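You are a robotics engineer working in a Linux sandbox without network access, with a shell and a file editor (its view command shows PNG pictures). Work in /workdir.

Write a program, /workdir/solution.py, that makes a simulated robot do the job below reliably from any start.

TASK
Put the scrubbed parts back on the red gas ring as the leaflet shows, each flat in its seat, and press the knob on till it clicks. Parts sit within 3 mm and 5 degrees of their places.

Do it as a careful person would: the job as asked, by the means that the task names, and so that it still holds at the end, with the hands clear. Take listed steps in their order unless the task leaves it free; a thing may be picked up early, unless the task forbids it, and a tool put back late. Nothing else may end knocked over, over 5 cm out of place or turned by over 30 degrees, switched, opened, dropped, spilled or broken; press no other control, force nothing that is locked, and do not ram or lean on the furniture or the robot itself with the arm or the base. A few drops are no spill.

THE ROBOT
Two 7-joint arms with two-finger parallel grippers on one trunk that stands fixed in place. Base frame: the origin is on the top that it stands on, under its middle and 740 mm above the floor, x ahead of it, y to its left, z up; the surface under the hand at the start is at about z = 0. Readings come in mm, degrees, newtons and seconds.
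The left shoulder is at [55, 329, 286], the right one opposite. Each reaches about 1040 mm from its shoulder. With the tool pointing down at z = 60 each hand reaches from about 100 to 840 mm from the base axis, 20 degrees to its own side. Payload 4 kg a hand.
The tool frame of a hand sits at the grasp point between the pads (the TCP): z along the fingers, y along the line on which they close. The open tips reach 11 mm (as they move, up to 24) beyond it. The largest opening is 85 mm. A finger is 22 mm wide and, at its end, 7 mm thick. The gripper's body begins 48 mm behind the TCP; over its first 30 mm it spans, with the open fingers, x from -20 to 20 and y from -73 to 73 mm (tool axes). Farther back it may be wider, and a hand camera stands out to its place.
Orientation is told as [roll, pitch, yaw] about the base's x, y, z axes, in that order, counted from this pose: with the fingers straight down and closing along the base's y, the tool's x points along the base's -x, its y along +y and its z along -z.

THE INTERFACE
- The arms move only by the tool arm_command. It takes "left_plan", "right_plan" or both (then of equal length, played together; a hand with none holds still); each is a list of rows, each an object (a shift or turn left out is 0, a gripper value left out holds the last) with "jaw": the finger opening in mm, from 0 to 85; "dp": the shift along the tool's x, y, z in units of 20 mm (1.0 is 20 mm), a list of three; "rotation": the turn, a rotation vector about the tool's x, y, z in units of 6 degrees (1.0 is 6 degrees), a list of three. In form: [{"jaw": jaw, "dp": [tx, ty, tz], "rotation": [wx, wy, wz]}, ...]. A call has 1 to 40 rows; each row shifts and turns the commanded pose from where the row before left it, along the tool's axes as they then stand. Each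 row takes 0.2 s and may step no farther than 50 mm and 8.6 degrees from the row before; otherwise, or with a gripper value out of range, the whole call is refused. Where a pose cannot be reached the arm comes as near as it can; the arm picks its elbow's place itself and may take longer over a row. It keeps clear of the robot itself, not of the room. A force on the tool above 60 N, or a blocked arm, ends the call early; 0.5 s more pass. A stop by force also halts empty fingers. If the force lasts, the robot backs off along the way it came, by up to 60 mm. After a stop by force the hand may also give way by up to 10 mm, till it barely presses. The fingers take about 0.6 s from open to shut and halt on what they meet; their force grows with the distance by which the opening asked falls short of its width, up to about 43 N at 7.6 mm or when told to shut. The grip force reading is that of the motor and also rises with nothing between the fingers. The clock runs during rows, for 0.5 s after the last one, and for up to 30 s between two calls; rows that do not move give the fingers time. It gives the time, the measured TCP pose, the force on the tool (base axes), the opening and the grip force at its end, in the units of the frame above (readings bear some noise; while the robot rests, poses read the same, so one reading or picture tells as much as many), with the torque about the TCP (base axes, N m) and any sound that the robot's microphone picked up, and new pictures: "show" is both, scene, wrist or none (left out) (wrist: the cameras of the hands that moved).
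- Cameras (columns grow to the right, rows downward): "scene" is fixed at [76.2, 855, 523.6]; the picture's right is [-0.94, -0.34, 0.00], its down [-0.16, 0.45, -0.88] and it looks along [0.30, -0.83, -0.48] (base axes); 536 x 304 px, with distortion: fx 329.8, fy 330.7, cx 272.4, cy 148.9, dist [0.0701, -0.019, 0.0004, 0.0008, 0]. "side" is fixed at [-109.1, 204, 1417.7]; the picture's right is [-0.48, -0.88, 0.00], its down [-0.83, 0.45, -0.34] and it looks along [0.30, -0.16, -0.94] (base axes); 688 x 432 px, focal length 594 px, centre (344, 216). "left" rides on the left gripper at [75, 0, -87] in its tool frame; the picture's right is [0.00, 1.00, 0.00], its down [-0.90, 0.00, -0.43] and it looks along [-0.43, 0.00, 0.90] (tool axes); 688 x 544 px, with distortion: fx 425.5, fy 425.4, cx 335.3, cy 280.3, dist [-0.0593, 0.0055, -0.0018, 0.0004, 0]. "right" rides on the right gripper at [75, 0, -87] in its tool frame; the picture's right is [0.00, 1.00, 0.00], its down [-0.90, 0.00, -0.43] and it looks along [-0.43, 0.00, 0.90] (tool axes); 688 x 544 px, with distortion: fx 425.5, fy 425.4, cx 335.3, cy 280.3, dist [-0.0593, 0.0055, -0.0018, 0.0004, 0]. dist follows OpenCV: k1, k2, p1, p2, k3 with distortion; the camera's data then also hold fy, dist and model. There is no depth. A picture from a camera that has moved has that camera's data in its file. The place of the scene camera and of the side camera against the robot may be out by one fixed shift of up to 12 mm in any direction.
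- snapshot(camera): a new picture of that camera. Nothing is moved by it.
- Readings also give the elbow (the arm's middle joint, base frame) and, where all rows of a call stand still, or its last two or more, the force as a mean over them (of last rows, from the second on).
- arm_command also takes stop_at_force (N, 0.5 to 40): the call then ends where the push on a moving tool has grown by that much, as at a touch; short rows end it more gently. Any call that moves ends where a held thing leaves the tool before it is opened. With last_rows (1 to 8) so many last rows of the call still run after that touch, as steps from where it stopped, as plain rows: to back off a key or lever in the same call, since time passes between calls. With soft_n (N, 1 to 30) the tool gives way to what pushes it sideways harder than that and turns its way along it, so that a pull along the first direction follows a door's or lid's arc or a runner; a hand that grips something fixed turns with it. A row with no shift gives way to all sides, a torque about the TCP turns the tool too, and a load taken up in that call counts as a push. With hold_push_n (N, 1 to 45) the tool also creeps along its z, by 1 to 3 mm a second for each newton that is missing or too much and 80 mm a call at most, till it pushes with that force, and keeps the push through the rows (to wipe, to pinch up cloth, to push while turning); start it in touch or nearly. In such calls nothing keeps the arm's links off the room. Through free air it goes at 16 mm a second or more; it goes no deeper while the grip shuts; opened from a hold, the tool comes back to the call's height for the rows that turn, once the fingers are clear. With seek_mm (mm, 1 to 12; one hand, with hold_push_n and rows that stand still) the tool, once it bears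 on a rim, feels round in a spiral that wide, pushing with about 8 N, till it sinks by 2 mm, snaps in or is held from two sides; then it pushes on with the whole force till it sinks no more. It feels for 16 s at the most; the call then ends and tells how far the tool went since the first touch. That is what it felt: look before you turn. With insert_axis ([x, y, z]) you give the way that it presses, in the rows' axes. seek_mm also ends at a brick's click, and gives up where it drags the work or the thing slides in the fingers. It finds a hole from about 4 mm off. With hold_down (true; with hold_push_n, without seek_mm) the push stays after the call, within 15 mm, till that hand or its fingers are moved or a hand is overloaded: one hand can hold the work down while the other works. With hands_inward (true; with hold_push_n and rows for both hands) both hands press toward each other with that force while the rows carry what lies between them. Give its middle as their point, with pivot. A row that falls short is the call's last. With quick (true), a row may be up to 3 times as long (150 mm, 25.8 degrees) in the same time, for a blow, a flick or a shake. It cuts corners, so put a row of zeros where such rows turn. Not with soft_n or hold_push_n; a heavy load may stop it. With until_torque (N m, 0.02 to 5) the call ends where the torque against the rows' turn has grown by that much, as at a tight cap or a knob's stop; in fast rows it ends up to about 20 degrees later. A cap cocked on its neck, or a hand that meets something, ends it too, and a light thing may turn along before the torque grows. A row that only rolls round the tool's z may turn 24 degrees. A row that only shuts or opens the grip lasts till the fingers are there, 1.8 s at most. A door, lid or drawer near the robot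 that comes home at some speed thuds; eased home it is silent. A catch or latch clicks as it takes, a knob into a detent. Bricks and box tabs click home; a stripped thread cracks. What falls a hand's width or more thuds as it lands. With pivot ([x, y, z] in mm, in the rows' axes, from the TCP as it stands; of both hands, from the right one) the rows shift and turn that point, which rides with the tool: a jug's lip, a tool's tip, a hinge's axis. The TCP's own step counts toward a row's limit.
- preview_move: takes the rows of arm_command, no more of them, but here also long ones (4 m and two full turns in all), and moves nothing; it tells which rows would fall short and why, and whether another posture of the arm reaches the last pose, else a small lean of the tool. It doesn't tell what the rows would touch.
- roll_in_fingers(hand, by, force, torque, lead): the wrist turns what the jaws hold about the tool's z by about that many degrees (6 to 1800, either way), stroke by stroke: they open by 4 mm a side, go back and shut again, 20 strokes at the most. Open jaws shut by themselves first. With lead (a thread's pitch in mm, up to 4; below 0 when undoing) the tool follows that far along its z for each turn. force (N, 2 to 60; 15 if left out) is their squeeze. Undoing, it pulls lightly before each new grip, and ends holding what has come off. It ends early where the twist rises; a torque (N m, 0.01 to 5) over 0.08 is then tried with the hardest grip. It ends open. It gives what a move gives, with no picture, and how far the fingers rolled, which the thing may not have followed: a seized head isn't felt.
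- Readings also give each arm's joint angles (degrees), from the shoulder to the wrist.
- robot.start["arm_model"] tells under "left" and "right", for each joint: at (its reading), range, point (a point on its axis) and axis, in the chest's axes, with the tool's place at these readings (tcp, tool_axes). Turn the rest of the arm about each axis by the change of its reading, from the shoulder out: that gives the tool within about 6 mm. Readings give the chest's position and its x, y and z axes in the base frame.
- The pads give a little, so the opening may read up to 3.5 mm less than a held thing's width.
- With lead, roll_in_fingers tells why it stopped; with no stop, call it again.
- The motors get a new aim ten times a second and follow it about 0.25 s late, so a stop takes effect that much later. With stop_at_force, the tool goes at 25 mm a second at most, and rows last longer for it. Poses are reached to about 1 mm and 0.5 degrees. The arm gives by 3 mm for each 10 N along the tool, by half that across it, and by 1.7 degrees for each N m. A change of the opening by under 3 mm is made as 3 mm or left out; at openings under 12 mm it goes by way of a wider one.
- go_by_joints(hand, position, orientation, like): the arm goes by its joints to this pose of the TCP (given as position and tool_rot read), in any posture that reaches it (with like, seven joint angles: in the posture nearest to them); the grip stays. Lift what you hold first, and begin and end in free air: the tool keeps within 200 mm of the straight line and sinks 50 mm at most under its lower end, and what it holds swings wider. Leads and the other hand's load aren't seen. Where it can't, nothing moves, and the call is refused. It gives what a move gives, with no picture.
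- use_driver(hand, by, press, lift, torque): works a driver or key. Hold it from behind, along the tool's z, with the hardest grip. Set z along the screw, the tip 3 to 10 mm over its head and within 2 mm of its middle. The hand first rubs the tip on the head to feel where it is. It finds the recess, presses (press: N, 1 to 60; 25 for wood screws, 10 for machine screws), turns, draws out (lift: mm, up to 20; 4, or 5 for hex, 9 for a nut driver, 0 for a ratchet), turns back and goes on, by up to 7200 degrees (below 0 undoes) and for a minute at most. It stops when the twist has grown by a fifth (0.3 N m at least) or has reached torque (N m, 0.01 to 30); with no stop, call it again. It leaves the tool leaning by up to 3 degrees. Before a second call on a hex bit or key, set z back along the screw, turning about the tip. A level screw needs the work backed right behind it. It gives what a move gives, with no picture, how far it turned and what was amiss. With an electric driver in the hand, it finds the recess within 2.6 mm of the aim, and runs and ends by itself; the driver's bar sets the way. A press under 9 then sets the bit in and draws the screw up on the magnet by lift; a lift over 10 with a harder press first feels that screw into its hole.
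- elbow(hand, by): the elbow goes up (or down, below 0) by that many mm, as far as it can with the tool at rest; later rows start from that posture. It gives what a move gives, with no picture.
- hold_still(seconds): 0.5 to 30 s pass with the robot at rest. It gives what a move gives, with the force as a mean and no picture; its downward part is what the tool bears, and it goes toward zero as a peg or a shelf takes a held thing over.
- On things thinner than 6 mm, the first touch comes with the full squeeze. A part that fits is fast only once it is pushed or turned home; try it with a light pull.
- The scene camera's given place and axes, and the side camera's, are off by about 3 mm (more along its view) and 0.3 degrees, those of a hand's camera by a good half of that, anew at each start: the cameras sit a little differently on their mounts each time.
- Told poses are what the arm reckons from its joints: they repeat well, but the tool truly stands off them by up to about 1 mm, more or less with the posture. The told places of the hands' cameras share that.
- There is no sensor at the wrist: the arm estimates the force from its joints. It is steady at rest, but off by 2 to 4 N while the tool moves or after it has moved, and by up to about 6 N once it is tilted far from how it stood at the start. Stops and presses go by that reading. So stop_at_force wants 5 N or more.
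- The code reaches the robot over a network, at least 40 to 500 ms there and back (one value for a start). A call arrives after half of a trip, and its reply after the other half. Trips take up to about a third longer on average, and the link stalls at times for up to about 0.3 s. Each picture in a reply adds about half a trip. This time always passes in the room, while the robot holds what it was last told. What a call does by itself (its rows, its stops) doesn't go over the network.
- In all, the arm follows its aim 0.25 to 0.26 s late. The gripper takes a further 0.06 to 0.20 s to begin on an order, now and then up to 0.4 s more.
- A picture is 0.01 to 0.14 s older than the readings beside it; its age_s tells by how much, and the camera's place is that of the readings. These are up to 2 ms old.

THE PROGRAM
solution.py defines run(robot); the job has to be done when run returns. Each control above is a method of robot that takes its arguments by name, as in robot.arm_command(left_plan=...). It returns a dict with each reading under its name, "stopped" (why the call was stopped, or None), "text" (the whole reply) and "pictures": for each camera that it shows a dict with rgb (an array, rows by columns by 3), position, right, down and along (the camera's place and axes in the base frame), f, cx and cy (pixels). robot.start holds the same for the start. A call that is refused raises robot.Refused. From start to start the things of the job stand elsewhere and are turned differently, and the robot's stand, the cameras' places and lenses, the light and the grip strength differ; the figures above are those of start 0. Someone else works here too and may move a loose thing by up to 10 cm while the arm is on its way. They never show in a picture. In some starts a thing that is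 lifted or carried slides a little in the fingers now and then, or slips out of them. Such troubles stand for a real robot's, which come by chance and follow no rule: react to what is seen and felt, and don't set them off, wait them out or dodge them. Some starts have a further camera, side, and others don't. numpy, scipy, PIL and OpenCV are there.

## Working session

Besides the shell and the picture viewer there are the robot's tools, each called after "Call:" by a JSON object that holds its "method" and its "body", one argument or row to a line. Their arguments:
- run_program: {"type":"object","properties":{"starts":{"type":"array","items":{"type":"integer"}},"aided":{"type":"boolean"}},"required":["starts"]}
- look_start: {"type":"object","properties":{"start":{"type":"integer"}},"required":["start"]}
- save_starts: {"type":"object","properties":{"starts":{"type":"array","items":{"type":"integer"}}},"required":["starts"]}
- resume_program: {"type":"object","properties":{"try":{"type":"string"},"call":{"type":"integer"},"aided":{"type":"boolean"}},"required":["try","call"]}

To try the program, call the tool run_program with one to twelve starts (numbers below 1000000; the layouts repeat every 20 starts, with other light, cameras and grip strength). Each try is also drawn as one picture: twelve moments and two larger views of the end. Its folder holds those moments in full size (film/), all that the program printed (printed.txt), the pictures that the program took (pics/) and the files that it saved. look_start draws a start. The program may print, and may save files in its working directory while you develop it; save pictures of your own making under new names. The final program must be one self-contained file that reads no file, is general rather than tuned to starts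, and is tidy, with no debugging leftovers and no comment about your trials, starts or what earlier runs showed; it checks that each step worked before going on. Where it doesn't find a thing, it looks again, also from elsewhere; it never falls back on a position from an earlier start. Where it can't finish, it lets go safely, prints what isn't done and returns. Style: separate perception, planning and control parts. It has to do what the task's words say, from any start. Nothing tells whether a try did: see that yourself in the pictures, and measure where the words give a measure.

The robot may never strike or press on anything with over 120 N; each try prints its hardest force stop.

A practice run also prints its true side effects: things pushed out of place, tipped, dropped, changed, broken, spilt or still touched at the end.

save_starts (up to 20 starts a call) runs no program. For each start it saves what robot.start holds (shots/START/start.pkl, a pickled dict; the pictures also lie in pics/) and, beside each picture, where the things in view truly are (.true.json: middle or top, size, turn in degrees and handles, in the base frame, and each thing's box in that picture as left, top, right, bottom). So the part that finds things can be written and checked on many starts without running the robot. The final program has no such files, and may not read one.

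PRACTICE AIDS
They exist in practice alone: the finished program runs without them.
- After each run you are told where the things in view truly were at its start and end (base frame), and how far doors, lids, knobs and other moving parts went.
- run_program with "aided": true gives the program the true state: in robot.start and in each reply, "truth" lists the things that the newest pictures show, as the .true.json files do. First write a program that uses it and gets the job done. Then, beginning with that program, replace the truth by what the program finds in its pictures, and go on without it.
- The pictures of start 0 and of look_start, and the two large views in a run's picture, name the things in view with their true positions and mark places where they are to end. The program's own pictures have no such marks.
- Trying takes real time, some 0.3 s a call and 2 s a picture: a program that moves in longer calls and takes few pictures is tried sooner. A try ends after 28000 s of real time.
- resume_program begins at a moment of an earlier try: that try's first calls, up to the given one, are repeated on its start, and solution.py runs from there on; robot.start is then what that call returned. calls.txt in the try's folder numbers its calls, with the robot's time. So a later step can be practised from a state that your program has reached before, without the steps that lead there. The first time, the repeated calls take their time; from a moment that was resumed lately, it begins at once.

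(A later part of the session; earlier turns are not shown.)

```bash
cd /workdir; ls; ls dev runs; wc -l dev/*.py; cat dev/p0_head.py dev/p1_solids.py dev/p2_models.py
```

```text
dev
pics
runs
shots
solution.py
start0
dev:
base.py
bundle.py
debug.py
e1.py
e2.py
e3.py
e4.py
geo.py
lib.py
mont.py
p0_head.py
p1_solids.py
p2_models.py
p3_vision.py
p6_hand.py
tomo.py

runs:
002_start0
003_start0
004_start1
005_start0
005_start12
005_start18
005_start9
006_start0
006_start12
006_start9
   52 dev/base.py
   41 dev/bundle.py
   24 dev/debug.py
   23 dev/e1.py
   50 dev/e2.py
   33 dev/e3.py
   21 dev/e4.py
   34 dev/geo.py
   27 dev/lib.py
   17 dev/mont.py
   74 dev/p0_head.py
   91 dev/p1_solids.py
   94 dev/p2_models.py
  218 dev/p3_vision.py
   58 dev/p6_hand.py
   25 dev/tomo.py
  882 total
"""Reassemble the gas ring as its leaflet shows and press the knob on.

Lengths are in mm, angles in degrees, forces in N. A pose is a 4 x 4 matrix.
"""
from dataclasses import dataclass

import cv2
import numpy as np
from scipy.ndimage import maximum_filter
from scipy.optimize import least_squares
from scipy.spatial.transform import Rotation

# ----------------------------------------------------------------------------------------------
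# Poses
# ----------------------------------------------------------------------------------------------

UP = np.array([0.0, 0.0, 1.0])
FINGERS_DOWN = np.diag([-1.0, 1.0, -1.0])


def pose(position=(0, 0, 0), axes=np.eye(3)):
    result = np.eye(4)
    result[:3, :3], result[:3, 3] = axes, position
    return result


def turn(vector):
    return Rotation.from_rotvec(vector, degrees=True).as_matrix()


def turn_between(start, end):
    """Rotation vector, in the axes of the first pose, that leads to the second."""
    return Rotation.from_matrix(start[:3, :3].T @ end[:3, :3]).as_rotvec(degrees=True)


def upright(x, y, z, yaw=0.0):
    return pose((x, y, z), turn(UP * yaw))


def inverse(frame):
    return pose(-frame[:3, :3].T @ frame[:3, 3], frame[:3, :3].T)


def apply(frame, points):
    return np.asarray(points, float) @ frame[:3, :3].T + frame[:3, 3]


def shifted(frame, shift):
    return pose(frame[:3, 3] + shift, frame[:3, :3])


def yaw_of(frame):
    return np.degrees(np.arctan2(frame[1, 0] - frame[0, 1], frame[0, 0] + frame[1, 1]))


def tilt_of(frame):
    return np.degrees(np.arccos(np.clip(frame[2, 2], -1, 1)))


def wrap(angle, period=360.0):
    return (angle + period / 2) % period - period / 2


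def heading(angle):
    return np.array([np.cos(np.radians(angle)), np.sin(np.radians(angle)), 0.0])


def unit(vectors):
    return vectors / np.maximum(np.linalg.norm(vectors, axis=-1, keepdims=True), 1e-9)


def tool_axes(roll, pitch, yaw):
    return Rotation.from_euler("xyz", [roll, pitch, yaw], degrees=True).as_matrix() @ FINGERS_DOWN


# ----------------------------------------------------------------------------------------------
# Solids: their edges, and the lines of sight that they block
# ----------------------------------------------------------------------------------------------

class Turned:
    """A solid of revolution. Its outline (radius, height) runs anticlockwise."""

    def __init__(self, outline, at=(0, 0), hidden=()):
        self.outline = np.array(outline, float)
        self.at = np.array([*at, 0.0])
        self.hidden = hidden

    def edges(self, spacing):
        """Rows of point, tangent and the normals of the two faces that meet there."""
        sides = np.roll(self.outline, -1, axis=0) - self.outline
        normals = unit(np.stack([sides[:, 1], -sides[:, 0]], axis=1))
        rows = []
        for i, (radius, height) in enumerate(self.outline):
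            if radius == 0 or i in self.hidden:
                continue
            count = max(20, int(2 * np.pi * radius / spacing))
            out = np.array([heading(a) for a in np.arange(count) * 360 / count])
            faces = [out * n[0] + UP * n[1] for n in (normals[i - 1], normals[i])]
            rows.append(np.stack([self.at + out * radius + UP * height, np.cross(UP, out), *faces], axis=1))
        return np.concatenate(rows)

    def blocks(self, eye, points):
        ray, eye = points - eye, eye - self.at
        (r0, z0), (dr, dz) = self.outline.T[:, :, None], (np.roll(self.outline, -1, axis=0) - self.outline).T[:, :, None]
        flat = dz == 0
        slope = dr / np.where(flat, 1, dz)
        start, growth = r0 + slope * (eye[2] - z0), slope * ray[:, 2]
        a = (ray[:, :2] ** 2).sum(1) - growth ** 2
        b = ray[:, :2] @ eye[:2] - start * growth
        c = eye[:2] @ eye[:2] - start ** 2
        with np.errstate(divide="ignore", invalid="ignore"):
            t = (z0 - eye[2]) / ray[:, 2]
            along = (np.hypot(eye[0] + t * ray[:, 0], eye[1] + t * ray[:, 1]) - r0) / dr
            hit = flat & (t > 0) & (t < 1) & (along >= 0) & (along <= 1)
            for sign in (-1, 1):
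                t = (-b + sign * np.sqrt(b * b - a * c)) / a
                along = (eye[2] + t * ray[:, 2] - z0) / dz
                hit |= ~flat & (t > 0) & (t < 1) & (along >= 0) & (along <= 1)
        return hit.any(axis=0)


class Bar:
    """A box between two corners, turned about the z axis. Edges run along the axes named."""

    def __init__(self, low, high, yaw=0.0, along="xyz"):
        self.low, self.high = np.minimum(low, high).astype(float), np.maximum(low, high).astype(float)
        self.axes = turn(UP * yaw)
        self.along = ["xyz".index(name) for name in along]

    def edges(self, spacing):
        rows, axis = [np.zeros((0, 4, 3))], np.eye(3)
        for i in self.along:
            j, k = (i + 1) % 3, (i + 2) % 3
            count = max(2, int((self.high[i] - self.low[i]) / spacing))
            for side_j, side_k in ((-1, -1), (-1, 1), (1, -1), (1, 1)):
                row = np.tile([np.zeros(3), axis[i], side_j * axis[j], side_k * axis[k]], (count, 1, 1))
                row[:, 0, i] = np.linspace(self.low[i], self.high[i], count + 2)[1:-1]
                row[:, 0, j] = self.high[j] if side_j > 0 else self.low[j]
                row[:, 0, k] = self.high[k] if side_k > 0 else self.low[k]
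                rows.append(row)
        return np.concatenate(rows) @ self.axes.T

    def blocks(self, eye, points):
        ray, eye = (points - eye) @ self.axes + 1e-9, eye @ self.axes
        near, far = (self.low - eye) / ray, (self.high - eye) / ray
        return np.maximum(np.minimum(near, far).max(1), 0) < np.minimum(np.maximum(near, far).min(1), 1)


class Shape:
    """A rigid thing made of solids; its origin is under its middle."""

    def __init__(self, solids, spacing=3.0, crease=0.6):
        self.solids, self.crease = solids, crease
        self.points, self.tangents, *self.faces = np.concatenate([s.edges(spacing) for s in solids]).transpose(1, 0, 2)

    def blocks(self, eye, points):
        return np.any([solid.blocks(eye, points) for solid in self.solids], axis=0)

    def edge_weights(self, eye):
        """1 for an edge on the outline as seen from eye, less for a crease, 0 for a hidden one."""
        sight = unit(eye - self.points)
        facing = sum((face * sight).sum(1) > 0 for face in self.faces)
        lifted = self.points + 0.15 * unit(self.faces[0] + self.faces[1]) + 0.5 * sight
        return np.choose(facing, [0.0, 1.0, self.crease]) * ~self.blocks(eye, lifted)


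# ----------------------------------------------------------------------------------------------
# What the things look like and where they belong (gas ring axes: x to its back, z up)
# ----------------------------------------------------------------------------------------------

QUARTERS = (0, 90, 180, 270)
CORNERS = [(x, y) for x in (-77, 77) for y in (-77, 77)]
TRAY_FLOOR = 4.0
PLATE = 62.0
SPINDLE = (-128.3, 0.0)


def on_plate(outline, **options):
    return Turned([(radius, PLATE + height) for radius, height in outline], **options)


GAS_RING = Shape([
    Bar((-160.8, -124.8, 0), (118.2, 124.8, PLATE - 1), along=""),
    Bar((-160.8, -124.8, PLATE - 1), (118.2, 124.8, PLATE), along="xy"),
    on_plate([(13.6, 0), (33.6, 0), (33.6, 15), (30.6, 18), (15, 18), (13.6, 16.5)], hidden=(0, 1)),
    on_plate([(0, 0), (3.9, 0), (3.9, 11.8), (2.7, 13), (0, 13)], at=SPINDLE),
    *[on_plate([(6.5, 0), (10.3, 0), (10.3, 5), (8, 5), (6.5, 3.5)], at=c, hidden=(0,)) for c in CORNERS],
], crease=0.8)


@dataclass(frozen=True)
class Kind:
    name: str
    shape: Shape
    seat: tuple        # where its origin belongs on the gas ring
    radius: float
    height: float
    entry: float       # how far above its seat it first meets what guides it
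    grip_radius: float  # from its middle to the middle of the grip
    grip_width: float
    grip_floor: float  # the fingertips stay above this height on it
    colour: str
    square: bool = False  # it fits four ways round, not any way


DISH = Kind("drip dish", Shape([
    Turned([(34.5, 0), (80, 0), (80, 12), (84, 12), (84, 14), (76, 14), (76, 2), (34.5, 2)], hidden=(1, 2, 6))], spacing=4),
    (0, 0, PLATE), 84, 14, 18, 79.5, 8, 4.0, "steel")
BASE = Kind("burner base", Shape([
    Turned([(0, 0), (12.7, 0), (12.7, 12), (46, 12), (46, 18), (31.5, 18), (31.5, 20.3), (30.5, 21.3), (29, 21.3), (29, 18),
            (15, 18), (15, 36), (9.5, 36), (8, 34.5), (8, 26), (0, 26)], hidden=(2, 5, 9, 10, 14))]),
    (0, 0, PLATE + 6), 46, 36, 12, 0, 30, 22.5, "steel")
LARGE_CROWN = Kind("large crown", Shape([
    Turned([(32.3, 0), (47, 0), (47, 14), (35.5, 14), (35.5, 17), (34.5, 18), (32.3, 18)], hidden=(3,))]),
    (0, 0, PLATE + 24), 47, 18, 3.5, 38.7, 16, 5.0, "brass")
COVER = Kind("cover ring", Shape([
    Turned([(36.5, 0), (49, 0), (49, 7), (46, 10), (31, 10), (31, 4), (36.5, 4)], hidden=(6,))], crease=0.3),
    (0, 0, PLATE + 38), 49, 10, 4, 39, 19, 1.5, "black")
SMALL_CROWN = Kind("small crown", Shape([
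    Turned([(0, 0), (7.3, 0), (7.3, 9), (17, 9), (17, 21), (11, 21), (11, 23.7), (9.7, 25), (0, 25)], hidden=(2, 5))], spacing=2),
    (0, 0, PLATE + 33), 17, 25, 9, 0, 34, 11.0, "brass")
CAP = Kind("burner cap", Shape([
    Turned([(12, 0), (19.5, 0), (19.5, 7.5), (17, 10), (0, 10), (0, 4), (12, 4)], hidden=(6,))], spacing=2, crease=0.3),
    (0, 0, PLATE + 54), 19.5, 10, 4, 0, 39, 1.5, "black")
SUPPORT = Kind("pan support", Shape([
    *[Bar((73.3, -74, 32), (80.7, 74, 38), yaw, "y") for yaw in QUARTERS],
    *[Bar((36, -3.7, 66), (80.4, 3.7, 75.7), yaw, "xy") for yaw in QUARTERS],
    *[Bar((74, -3.7, 38), (80.4, 3.7, 66.5), yaw, "z") for yaw in QUARTERS],
    *[Turned([(0, 2.3), (5.7, 2.3), (5.7, 34), (0, 34)], at=c, hidden=(2,)) for c in CORNERS]], spacing=4, crease=0.1),
    (0, 0, PLATE), 118, 76, 5, 47, 7, 58.0, "black", square=True)
TRIVET = Kind("pot trivet", Shape([
    Turned([(45, 5), (53, 5), (53, 16), (45, 16)]),
    *[Bar((20, -2, 8), (45, 2, 16), yaw + 45, "x") for yaw in QUARTERS]], spacing=2.5),
    (0, 0, PLATE + 71), 53, 16, 5, 48.3, 8.5, 6.5, "steel", square=True)
KNOB = Kind("control knob", Shape([
    Turned([(0, 0), (17.8, 0), (17.8, 17.5), (15.5, 20), (0, 20)])], spacing=2, crease=0.3),
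    (*SPINDLE, PLATE + 1), 18, 20, 11, 0, 36, 5.0, "black")

LEAFLET_ORDER = (DISH, BASE, LARGE_CROWN, COVER, SMALL_CROWN, CAP, SUPPORT, TRIVET, KNOB)

CAMERA_IN_TOOL = pose((75, 0, -87), np.array([(0, 1, 0), (-0.9035, 0, -0.4286), (-0.4286, 0, 0.9035)]).T)


def fingertip(opening):
    """How far the fingertips reach beyond the TCP; they swing on links."""
    return np.sqrt(57.5 ** 2 - (opening / 2 - 5.5) ** 2) - 33.2


def gripper_bars(opening):
    """Pads, fingers, links and body of the gripper, in the tool's axes."""
    half, tip = opening / 2, fingertip(opening)
    bars = [Bar((-20, -73, -80), (20, 73, -48))]
    for side in (-1, 1):
        bars += [Bar((-11, side * half, tip - 38), (11, side * (half + 7.5), tip)),
                 Bar((-9, side * (half + 7), tip - 40), (9, side * (half + 14), tip - 9)),
                 Bar((-14, side * (half + 2), tip - 62), (14, side * (half + 29), tip - 32)),
                 Bar((-14, side * (half + 20), tip - 75), (14, side * (half + 45), tip - 46))]
    return bars
```

```bash
cd /workdir; cat dev/p3_vision.py dev/p6_hand.py
```

```text
# ----------------------------------------------------------------------------------------------
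# Perception: fitting the edges of a shape to pictures
# ----------------------------------------------------------------------------------------------

class View:
    """One picture of a hand camera, with the hand as it stood."""

    def __init__(self, picture, tool, opening, mount):
        axes = np.column_stack([picture["right"], picture["down"], picture["along"]])
        self.told = pose(picture["position"], Rotation.from_matrix(axes).as_matrix())
        self.camera = self.told @ mount
        self.tool, self.gripper = tool, gripper_bars(opening)
        self.focal = np.array([picture["f"], picture.get("fy", picture["f"])])
        self.centre = np.array([picture["cx"], picture["cy"]])
        self.lens = np.array(picture.get("dist", np.zeros(5)), float)
        self.rgb = cv2.GaussianBlur(picture["rgb"].astype(np.float32), (0, 0), 0.7)
        mix = np.array([(0.33, 0.34, 0.33), (0.35, 0, -0.35), (-0.2, 0.4, -0.2)], np.float32)
        self.channels = self.rgb @ mix.T
        slopes = np.linalg.norm(np.diff(self.channels[:320], axis=1), axis=2)
        self.faint = 0.9 * np.median(slopes) + 0.004 * np.median(self.channels[:320, :, 0])
        self._grain = {}

    def project(self, points):
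        local = apply(inverse(self.camera), points)
        depth = np.maximum(local[..., 2], 1.0)
        x, y = np.clip(local[..., 0] / depth, -2, 2), np.clip(local[..., 1] / depth, -2, 2)
        k1, k2, p1, p2, k3 = self.lens
        r2 = x * x + y * y
        gain = 1 + r2 * (k1 + r2 * (k2 + r2 * k3))
        bent = np.stack([x * gain + 2 * p1 * x * y + p2 * (r2 + 2 * x * x),
                         y * gain + 2 * p2 * x * y + p1 * (r2 + 2 * y * y)], axis=-1)
        return bent * self.focal + self.centre

    def shows(self, points, others=()):
        """Which points are in the picture and hidden neither by the fingers nor by other things."""
        pixels, eye = self.project(points), self.camera[:3, 3]
        seen = ((pixels > 5) & (pixels < np.array(self.rgb.shape[1::-1]) - 6)).all(axis=1)
        lifted = points + 1.5 * unit(eye - points)
        to_tool = inverse(self.tool)
        for bar in self.gripper:
            for dx, dy in ((-1, -1), (1, 1), (-1, 1), (1, -1)):
                seen &= ~bar.blocks(apply(to_tool, eye), apply(to_tool, points) + (dx, dy, 0))
        for shape, place in others:
            seen &= ~shape.blocks(apply(inverse(place), eye), apply(inverse(place), lifted))
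        return seen

    def edges_of(self, shape, place, others=()):
        """Visible edge points of a shape: place, direction and weight of each."""
        weights = shape.edge_weights(apply(inverse(place), self.camera[:3, 3]))
        index = np.flatnonzero(weights)
        index = index[self.shows(apply(place, shape.points[index]), others)]
        return apply(place, shape.points[index]), shape.tangents[index] @ place[:3, :3].T, weights[index]

    def normals(self, points, tangents):
        along = unit(self.project(points + 0.1 * tangents) - self.project(points))
        return np.stack([-along[..., 1], along[..., 0]], axis=-1)

    def edges_across(self, pixels, normals, span):
        """Along each normal: the offsets at which the picture has edges, and how clear they are."""
        steps = np.arange(-span - 2, span + 3)
        tangents = np.stack([normals[:, 1], -normals[:, 0]], axis=1)
        line = pixels[:, None] + steps[:, None] * normals[:, None]
        colour = np.mean([sample(self.channels, line + k * tangents[:, None]) for k in (-1.5, 0, 1.5)], axis=0)
        slope = np.linalg.norm(colour[:, 2:] - colour[:, :-2], axis=2) / 2
        before, here, after = slope[:, :-2], slope[:, 1:-1], slope[:, 2:]
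        peak = (here > before) & (here >= after)
        offsets = steps[2:-2] + peak * 0.5 * (before - after) / np.minimum(before - 2 * here + after, -1e-6)
        return offsets, peak * here ** 2 / (here ** 2 + (2 * self.faint) ** 2)

    def grain(self, blur):
        """Edge direction at each pixel, as a vector at twice its angle that is 1 long on clear edges."""
        if blur not in self._grain:
            smooth = cv2.GaussianBlur(self.channels, (0, 0), 1.0)
            gy, gx = np.gradient(smooth, axis=(0, 1))
            xx, yy, xy = (gx * gx).sum(2), (gy * gy).sum(2), (gx * gy).sum(2)
            field = np.dstack([xx - yy, 2 * xy]) / (xx + yy + np.float32(2.5 * self.faint) ** 2)[..., None]
            self._grain[blur] = cv2.GaussianBlur(field, (0, 0), blur)
        return self._grain[blur]


def sample(image, pixels):
    return cv2.remap(image, pixels.astype(np.float32), None, cv2.INTER_LINEAR)


@dataclass
class Fit:
    place: np.ndarray
    score: float          # share of the visible edges that the pictures bear out
    seen: float           # weight of the visible edges
    information: np.ndarray


def moved(place, step):
    """A pose shifted by step[:3] and turned about its own origin by step[3:], in the base's axes."""
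    return pose(place[:3, 3] + step[:3], turn(step[3:]) @ place[:3, :3])


def step_between(start, end):
    spin = Rotation.from_matrix(end[:3, :3] @ start[:3, :3].T).as_rotvec(degrees=True)
    return np.concatenate([end[:3, 3] - start[:3, 3], spin])


class EdgeMatch:
    """Picture edges near the edges of a posed shape, and how these move with the pose."""

    def __init__(self, bodies, pivot, views, others, span):
        rows = []
        for view in views:
            for body in bodies:
                points, tangents, weights = view.edges_of(*body, [*others, *(b for b in bodies if b is not body)])
                if len(points) == 0:
                    continue
                pixels, normals = view.project(points), view.normals(points, tangents)
                pull = np.stack([((view.project(points + 0.1 * axis) - pixels) * normals).sum(1) * 10
                                 for axis in np.eye(3)], axis=1)
                slopes = np.hstack([pull, np.radians(np.cross(points - pivot, pull))])
                rows.append((slopes, weights, *view.edges_across(pixels, normals, span)))
        rows = rows or [(np.zeros((1, 6)), np.zeros(1), np.zeros((1, 1)), np.zeros((1, 1)))]
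        self.slopes, self.weights, self.offsets, self.clarity = map(np.concatenate, zip(*rows))
        self.span = span

    def nearest(self, step, width):
        """For each edge point after the step: the way to the best picture edge, and its worth."""
        gaps = self.offsets - (self.slopes @ step)[:, None]
        worth = self.clarity * np.exp(-0.5 * (gaps / width) ** 2)
        best = np.arange(len(gaps)), worth.argmax(axis=1)
        return gaps[best], worth[best]

    def best_step(self, spread, prior_step, prior, width):
        """Random search, drawing in on its best steps."""
        grid = np.arange(-self.span, self.span + 0.25, 0.5)
        keep = slice(None, None, 1 + len(self.weights) // 400)
        table = np.stack([(self.clarity[keep] * np.exp(-0.5 * ((self.offsets[keep] - g) / width) ** 2)).max(axis=1)
                          for g in grid], axis=1)
        weights = self.weights[keep] * keep.step
        rng, rows = np.random.default_rng(0), np.arange(len(table))
        steps = np.vstack([np.zeros(6), rng.normal(size=(2500, 6)) * spread])
        for shrink in (0.4, 0.25, 0.15, 0.08, 0):
            cells = np.clip(np.rint((steps @ self.slopes[keep].T + self.span) * 2), 0, len(grid) - 1).astype(int)
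            gain = table[rows, cells] @ weights - 0.5 * (((steps - prior_step) / prior) ** 2).sum(axis=1)
            best = steps[np.argsort(-gain)[:25]]
            steps = np.vstack([best, np.repeat(best, 30, axis=0) + rng.normal(size=(750, 6)) * spread * shrink])
        return best[0]

    def settle(self, step, prior_step, prior, widths):
        """Robust least squares from the given step on."""
        for width in widths:
            gaps, worth = self.nearest(step, width)
            weighted = self.slopes.T * (worth * self.weights)
            information = weighted @ self.slopes
            step = step + np.linalg.solve(information + np.diag(prior ** -2), weighted @ gaps + (prior_step - step) / prior ** 2)
        return step, information


def fit_shape(shape, guess, spread, views, others=(), riders=()):
    """The pose near guess that suits the views best.

    spread: how far off the guess may be (shift, then turn, in the base's axes).
    others: (shape, pose) of things that may hide it. riders: (shape, pose on it) of things that move with it.
    """
    spread = np.maximum(np.array(spread, float), 1e-3)
    scale = max(view.focal[0] / np.linalg.norm(view.camera[:3, 3] - guess[:3, 3]) for view in views)
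    wander = np.hypot(spread[:3].max(), np.radians(spread[3:].max()) * np.abs(shape.points).max())
    place = guess
    for share in (1.0, 0.35, 0.0):
        bodies = [(shape, place), *((rider, place @ on) for rider, on in riders)]
        match = EdgeMatch(bodies, place[:3, 3], views, others, int(np.clip(2.2 * share * wander * scale, 4, 36)))
        home, step = step_between(place, guess), np.zeros(6)
        if share:
            step = match.best_step(spread * share, home, spread, max(1.0, 0.12 * share * wander * scale))
        step, information = match.settle(step, home, spread, (1.5, 1.2, 1.0, 0.8, 0.8, 0.8))
        place = moved(place, step)
    seen = match.weights.sum()
    return Fit(place, match.nearest(step, 0.9)[1] @ match.weights / max(seen, 20.0), seen, information)


def scan(shape, views, centre, reach, attitudes, count=4, pitch=3.0):
    """The likeliest poses of a shape within reach of centre; attitudes are its poses over the origin."""
    ticks = np.arange(-reach, reach + pitch / 2, pitch)
    spots = np.dstack([*np.meshgrid(centre[0] + ticks, centre[1] + ticks, indexing="ij"), np.zeros((len(ticks),) * 2)])
    votes = np.zeros((len(attitudes), len(ticks), len(ticks)))
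    tiles = np.array_split(np.arange(len(ticks)), max(1, round(reach / 50)))
    for view in views:
        for index, attitude in enumerate(attitudes):
            for rows, columns in ((np.ix_(r, c)) for r in tiles for c in tiles):
                tile = spots[rows, columns]
                middle = tile.mean(axis=(0, 1))
                weights = shape.edge_weights(apply(inverse(attitude), view.camera[:3, 3] - middle))
                chosen = np.flatnonzero(weights > 0.35)
                chosen = chosen[np.linspace(0, len(chosen) - 1, 70).astype(int)]
                points = apply(attitude, shape.points[chosen])
                nx, ny = view.normals(points + middle, shape.tangents[chosen] @ attitude[:3, :3].T).T
                field = sample(view.grain(1.5), view.project(tile.reshape(-1, 1, 3) + points))
                agreement = field[..., 0] * (nx * nx - ny * ny) + field[..., 1] * 2 * nx * ny
                votes[index, rows, columns] += agreement.mean(axis=1).reshape(tile.shape[:2])
    best, which = votes.max(axis=0), votes.argmax(axis=0)
    peaks = sorted(zip(*np.nonzero(best == maximum_filter(best, size=5))), key=lambda cell: -best[cell])
    return [shifted(attitudes[which[cell]], spots[cell]) for cell in peaks[:count]]


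def calibrate(views, guess):
    """How a camera truly sits on its hand, from its views of the gas ring; and where that stands."""
    fits = [(view, fit_shape(GAS_RING, guess, (4, 4, 2.5, 0.4, 0.4, 1), [view])) for view in views]
    fits = [(view, fit) for view, fit in fits if fit.score > 0.4]
    slack = np.diag(np.array([0.5, 0.5, 0.5, 0.08, 0.08, 0.08]) ** 2)
    scales = [np.linalg.cholesky(np.linalg.inv(np.linalg.inv(fit.information + 1e-3 * np.eye(6)) + slack)).T for _, fit in fits]
    prior = np.array([2, 2, 2, 0.25, 0.25, 0.25, 50, 50, 0.6, 0.1, 0.1, 20])

    def misfit(steps):
        mount, ring = moved(np.eye(4), steps[:6]), moved(guess, steps[6:])
        gaps = [scale @ step_between(view.camera @ inverse(view.told @ mount) @ ring, fit.place)
                for (view, fit), scale in zip(fits, scales)]
        return np.concatenate([*gaps, steps / prior])

    steps = least_squares(misfit, np.zeros(12), loss="soft_l1", f_scale=2).x
    return moved(np.eye(4), steps[:6]), moved(guess, steps[6:]), len(fits)


# ----------------------------------------------------------------------------------------------
# Control: one arm with its gripper and camera
# ----------------------------------------------------------------------------------------------

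class Hand:
    def __init__(self, robot, name):
        self.robot, self.name = robot, name
        self.side = 1 if name == "left" else -1
        self.shoulder = np.array(robot.start["chest position"]) + robot.start["arm_model"][name]["point"][1]
        self.mount = np.eye(4)
        self.reply = robot.start
        self.aim = self.tool

    def reading(self, what):
        return self.reply[f"{self.name}_{what}"]

    @property
    def tool(self):
        return pose(self.reading("position"), tool_axes(*self.reading("tool_rot")))

    @property
    def opening(self):
        return self.reading("opening")

    def command(self, rows, **options):
        """Play rows; False if they were stopped."""
        for first in range(0, len(rows), 40):
            self.reply = self.robot.arm_command(**{f"{self.name}_plan": rows[first:first + 40]}, **options)
            if self.reply["stopped"]:
                self.aim = self.tool
                return False
        return True

    def rows_to(self, goal, stride, swing=8.0):
        spin = turn_between(self.aim, goal)
        shift = goal[:3, 3] - self.aim[:3, 3]
        count = max(1, int(np.ceil(max(np.linalg.norm(shift) / stride, np.linalg.norm(spin) / swing))))
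        rows = [{"dp": (shift / count @ self.aim[:3, :3] @ turn(spin * i / count) / 20).tolist(),
                 "rotation": (spin / count / 6).tolist()} for i in range(count)]
        self.aim = goal
        return rows

    def move(self, *goals, stride=40.0, jaw=None, rest=0, **options):
        """Straight from goal to goal, at stride mm a row."""
        rows = [row for goal in goals for row in self.rows_to(goal, stride)] + [{"dp": [0, 0, 0]} for _ in range(rest)]
        if jaw is not None:
            rows[0]["jaw"] = float(jaw)
        return self.command(rows, **options)

    def set_jaw(self, opening):
        return self.command([{"jaw": float(opening)}] * 2)

    def look(self, *goals, **options):
        """Move, come to rest and take a picture."""
        self.move(*goals, rest=1, show="wrist", **options)
        return View(self.reply["pictures"][self.name], self.tool, self.opening, self.mount)
```

```bash
cd /workdir; cat dev/debug.py dev/lib.py dev/e4.py dev/bundle.py dev/mont.py; nproc; free -g
```

```text
import pickle as _pickle
_count = [0]
def log(*a):
    with open('log.txt', 'a') as f: print(*a, file=f)
_TAG = ['']
_look = Hand.look
def _saving_look(self, *a, **k):
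    view = _look(self, *a, **k)
    pic = dict(self.reply['pictures'][self.name]); pic['rgb'] = cv2.imencode('.png', pic['rgb'])[1]
    _count[0] += 1
    view.number = _count[0]
    _pickle.dump(dict(pic=pic, tool=self.tool, opening=self.opening, mount=self.mount, hand=self.name, time=self.reply['time'], truth=self.reply.get('truth'), tag=_TAG[0]), open(f'v{_count[0]:03d}.pkl', 'wb'))
    log(f'  [view {_count[0]} {self.name} t={self.reply["time"]}]')
    return view
Hand.look = _saving_look
_command = Hand.command
def _loud(self, rows, **options):
    want = self.aim
    ok = _command(self, rows, **options)
    log(f'  [{self.name[0]} t={self.reply["time"]} n={len(rows)}', 'at', self.reading('position'), self.reading('tool_rot'), 'err', np.round(step_between(want, self.tool), 1).tolist(), 'F', self.reading('ft_force'), 'jaw', self.opening,
          'J', np.round(self.reading('joint angles')).astype(int).tolist(), options or '', (self.reply['stopped'] or '')[:150], [l for l in self.reply['text'].split('\n') if 'sound' in l or 'click' in l or 'thud' in l] or '', ']')
    return ok
Hand.command = _loud
import pickle, glob, json, time, os
for _f in sorted(glob.glob('/workdir/dev/p[0-9]_*.py')): exec(compile(open(_f).read(), _f, 'exec'))
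from mont import mont
np.set_printoptions(precision=2, suppress=True, linewidth=200)
def oldview(f, opening=85, mount=np.eye(4)):
    d = pickle.load(open(f, 'rb')); v = View(d['pic'], pose(d['p'], d['R']), opening, mount); v.raw = d['pic']['rgb']; return v
def draw(v, bodies, others=(), zoom=2, pad=25, full=False, size=None):
    im = np.clip(v.rgb / np.percentile(v.rgb, 99), 0, 1) ** .7 * 255
    im = cv2.resize(im[:, :, ::-1].astype(np.uint8), None, fx=zoom, fy=zoom, interpolation=cv2.INTER_CUBIC); allp = []
    for b in bodies:
        P, T, W = v.edges_of(*b, [*others, *(o for o in bodies if o is not b)])
        if not len(P): continue
        uv = v.project(P); off, cl = v.edges_across(uv, v.normals(P, T), 4); q = (cl * np.exp(-.5 * (off / .9) ** 2)).max(1); allp.append(uv)
        for (x, y), k in zip((uv + .5) * zoom - .5, q): cv2.circle(im, (int(x * 16), int(y * 16)), 16, (0, 255, 0) if k > .4 else (0, 0, 255), -1, cv2.LINE_AA, 4)
    if allp and not full:
        a = np.concatenate(allp); lo = np.maximum(a.min(0) - pad, 0).astype(int) * zoom; hi = (a.max(0) + pad).astype(int) * zoom; im = im[lo[1]:hi[1], lo[0]:hi[0]]
    if size: k = size / max(im.shape[:2]); im = cv2.resize(im, None, fx=k, fy=k, interpolation=cv2.INTER_AREA if k < 1 else cv2.INTER_CUBIC)
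    return np.ascontiguousarray(im[::-1, ::-1])
def desc(T): return f"{T[:3,3]} yaw {yaw_of(T):.2f} tilt {tilt_of(T):.2f}"
def loadview(f, mount=None):
    d = pickle.load(open(f, 'rb')); pic = dict(d['pic']); pic['rgb'] = cv2.imdecode(pic['rgb'], 1)
    v = View(pic, d['tool'], d['opening'], d['mount'] if mount is None else mount); v.d = d; v.raw = pic['rgb']; return v
def truths(v):
    t = v.d['truth']; t = t['things'] if isinstance(t, dict) else t
    T = {x['name']: upright(*x['centre'][:2], x['foot_top_z'][0], x['yaw'] + 90) for x in t if 'size' in x and 'yaw' in x}
    if 'gas ring' in T: T['gas ring'] = T['gas ring'] @ upright(14, 0, 0)
    return T
def viewpoint(target, distance, pitch, yaw):
    axes = tool_axes(0, pitch, yaw); camera = pose(axes=axes) @ CAMERA_IN_TOOL
    return pose(np.array(target) - distance * unit(camera[:3, :3] @ (0, -0.15, 1)) - camera[:3, 3], axes)
def run(robot):
    L, R = Hand(robot, 'left'), Hand(robot, 'right')
    tr = robot.start['truth']; tr = tr['things'] if isinstance(tr, dict) else tr
    G = np.array([t['centre'] for t in tr if t['name'] == 'gas ring'][0]) + [0, 0, 22]
    for H in (L, R):
        home = pose((340, H.side * 380, 230), H.tool[:3, :3]); H.move(home, jaw=85)
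        H.reply = robot.go_by_joints(hand=H.name, position=home[:3, 3].tolist(), orientation=[0, 0, 70 * H.side], like=[-15, 12, -10, 115, 0, 55, 110])
        H.aim = H.tool; log(H.reply['time'], H.reading('joint angles'), H.reply['stopped'])
    for H in (R, L):
        s = H.side
        for d, p, y in ((300, 10, 0), (290, 10, 100), (210, -10, 55), (200, 15, 30), (230, -10, -15)):
            H.look(viewpoint(G, d, p, y * s))
        if s < 0:
            for dz in (0, 0, -20, -5, -5):
                H.move(shifted(H.aim, (0, 0, dz)), stride=10); H.command([{'dp': [0, 0, 0]}]); H.move(shifted(H.aim, (.7, 0, 0))); H.move(shifted(H.aim, (0, 0, 0)), rest=4)
        for dx, y in ((50, 75), (-60, 105)):
            H.look(viewpoint([G[0] + dx, G[1] + s * 320, 4], 350, 10, y * s))
        H.move(pose((330, G[1] + s * 400, 220), tool_axes(0, 0, 70 * s)))
from lib import *
def refine(build, params, obs, prior, fixed=(), iters=8, verbose=True):
    """obs: list of [views, place, others]"""
    names = [n for n in params if n not in fixed]; P = dict(params); prior = np.array(prior, float)
    homes = [o[1] for o in obs]
    for it in range(iters):
        S = build(**P); dP = []
        for n in names:
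            for e in (1e-4, -1e-4):
                S2 = build(**{**P, n: P[n] + e})
                if len(S2.points) == len(S.points): break
            dP.append((S2.points - S.points) / e)
        dP = np.stack(dP, -1); H = np.eye(len(names)) * 2.0; g = np.zeros(len(names)); sc = []
        width = max(0.8, 2.5 - 0.4 * it)
        for o, home in zip(obs, homes):
            views, place, others = o
            f = fit_shape(S, home, prior, views, others); o[1] = place = f.place; sc.append(f.score)
            if f.score < 0.3: continue
            Js, rs, ws = [], [], []
            for v in views:
                w = S.edge_weights(apply(inverse(place), v.camera[:3, 3])); idx = np.flatnonzero(w); idx = idx[v.shows(apply(place, S.points[idx]), others)]
                if not len(idx): continue
                X = apply(place, S.points[idx]); uv = v.project(X); nn = v.normals(X, S.tangents[idx] @ place[:3, :3].T)
                pull = np.stack([((v.project(X + .1 * a) - uv) * nn).sum(1) * 10 for a in np.eye(3)], 1)
                off, cl = v.edges_across(uv, nn, 7); worth = cl * np.exp(-.5 * (off / width) ** 2); b = np.arange(len(X)), worth.argmax(1)
                Js.append(np.hstack([pull, np.radians(np.cross(X - place[:3, 3], pull)), np.einsum('ni,nik->nk', pull @ place[:3, :3], dP[idx])])); rs.append(off[b]); ws.append(worth[b] * w[idx])
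            J, r, w = map(np.concatenate, (Js, rs, ws)); A = (J.T * w) @ J; b = (J.T * w) @ r
            A[:6, :6] += np.diag(prior ** -2.); b[:6] += step_between(place, home) / prior ** 2
            K = A[6:, :6] @ np.linalg.inv(A[:6, :6]); H += A[6:, 6:] - K @ A[:6, 6:]; g += b[6:] - K @ b[:6]
        d = np.linalg.solve(H, g)
        for n, x in zip(names, d): P[n] += float(x)
    sd = np.sqrt(np.diag(np.linalg.inv(H)))
    print('score', np.mean(sc).round(3), np.min(sc).round(2), len(sc), ' '.join(f'{n}={P[n]:.2f}({s:.2f})' for n, s in zip(names, sd)))
    return P
def startviews(s):
    d = pickle.load(open(f'/workdir/shots/{s}/start.pkl', 'rb')); T = {}
    for f in glob.glob(f'/workdir/shots/{s}/pics/*.true.json'):
        for t in json.load(open(f))['things']:
            if 'size' in t: T[t['name']] = upright(*t['centre'][:2], t['foot_top_z'][0], t['yaw'] + 90)
    T['gas ring'] = T['gas ring'] @ upright(15, 0, 0)
    return {c: View(d['pictures'][c], pose(d[c + '_position'], tool_axes(*d[c + '_tool_rot'])), 85, np.eye(4)) for c in ('left', 'right')}, T
import sys,cv2,pickle,numpy as np
def load(f):
    if f.endswith('.pkl'): return pickle.load(open(f,'rb'))['pic']['rgb'][:,:,::-1].copy()
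    return cv2.imread(f)
def mont(files,cols=2,scale=1,flip=True,gam=0.7,out='/tmp/m.png'):
    ims=[]
    for f in files:
        im=load(f) if isinstance(f,str) else f
        if flip: im=im[::-1,::-1]
        im=((im/255.)**gam*255).astype(np.uint8)
        ims.append(cv2.resize(im,None,fx=scale,fy=scale,interpolation=cv2.INTER_CUBIC if scale>=1 else cv2.INTER_AREA))
    h=max(i.shape[0] for i in ims); w=max(i.shape[1] for i in ims)
    ims=[cv2.copyMakeBorder(i,0,h-i.shape[0],0,w-i.shape[1],cv2.BORDER_CONSTANT) for i in ims]
    while len(ims)%cols: ims.append(np.zeros_like(ims[0]))
    cv2.imwrite(out,np.vstack([np.hstack(ims[i:i+cols]) for i in range(0,len(ims),cols)]))
if __name__=='__main__':
    mont(sys.argv[3:],int(sys.argv[1]),float(sys.argv[2]))
2
               total        used        free      shared  buff/cache   available
Mem:               3           0           3           0           0           3
Swap:              0           0           0
```

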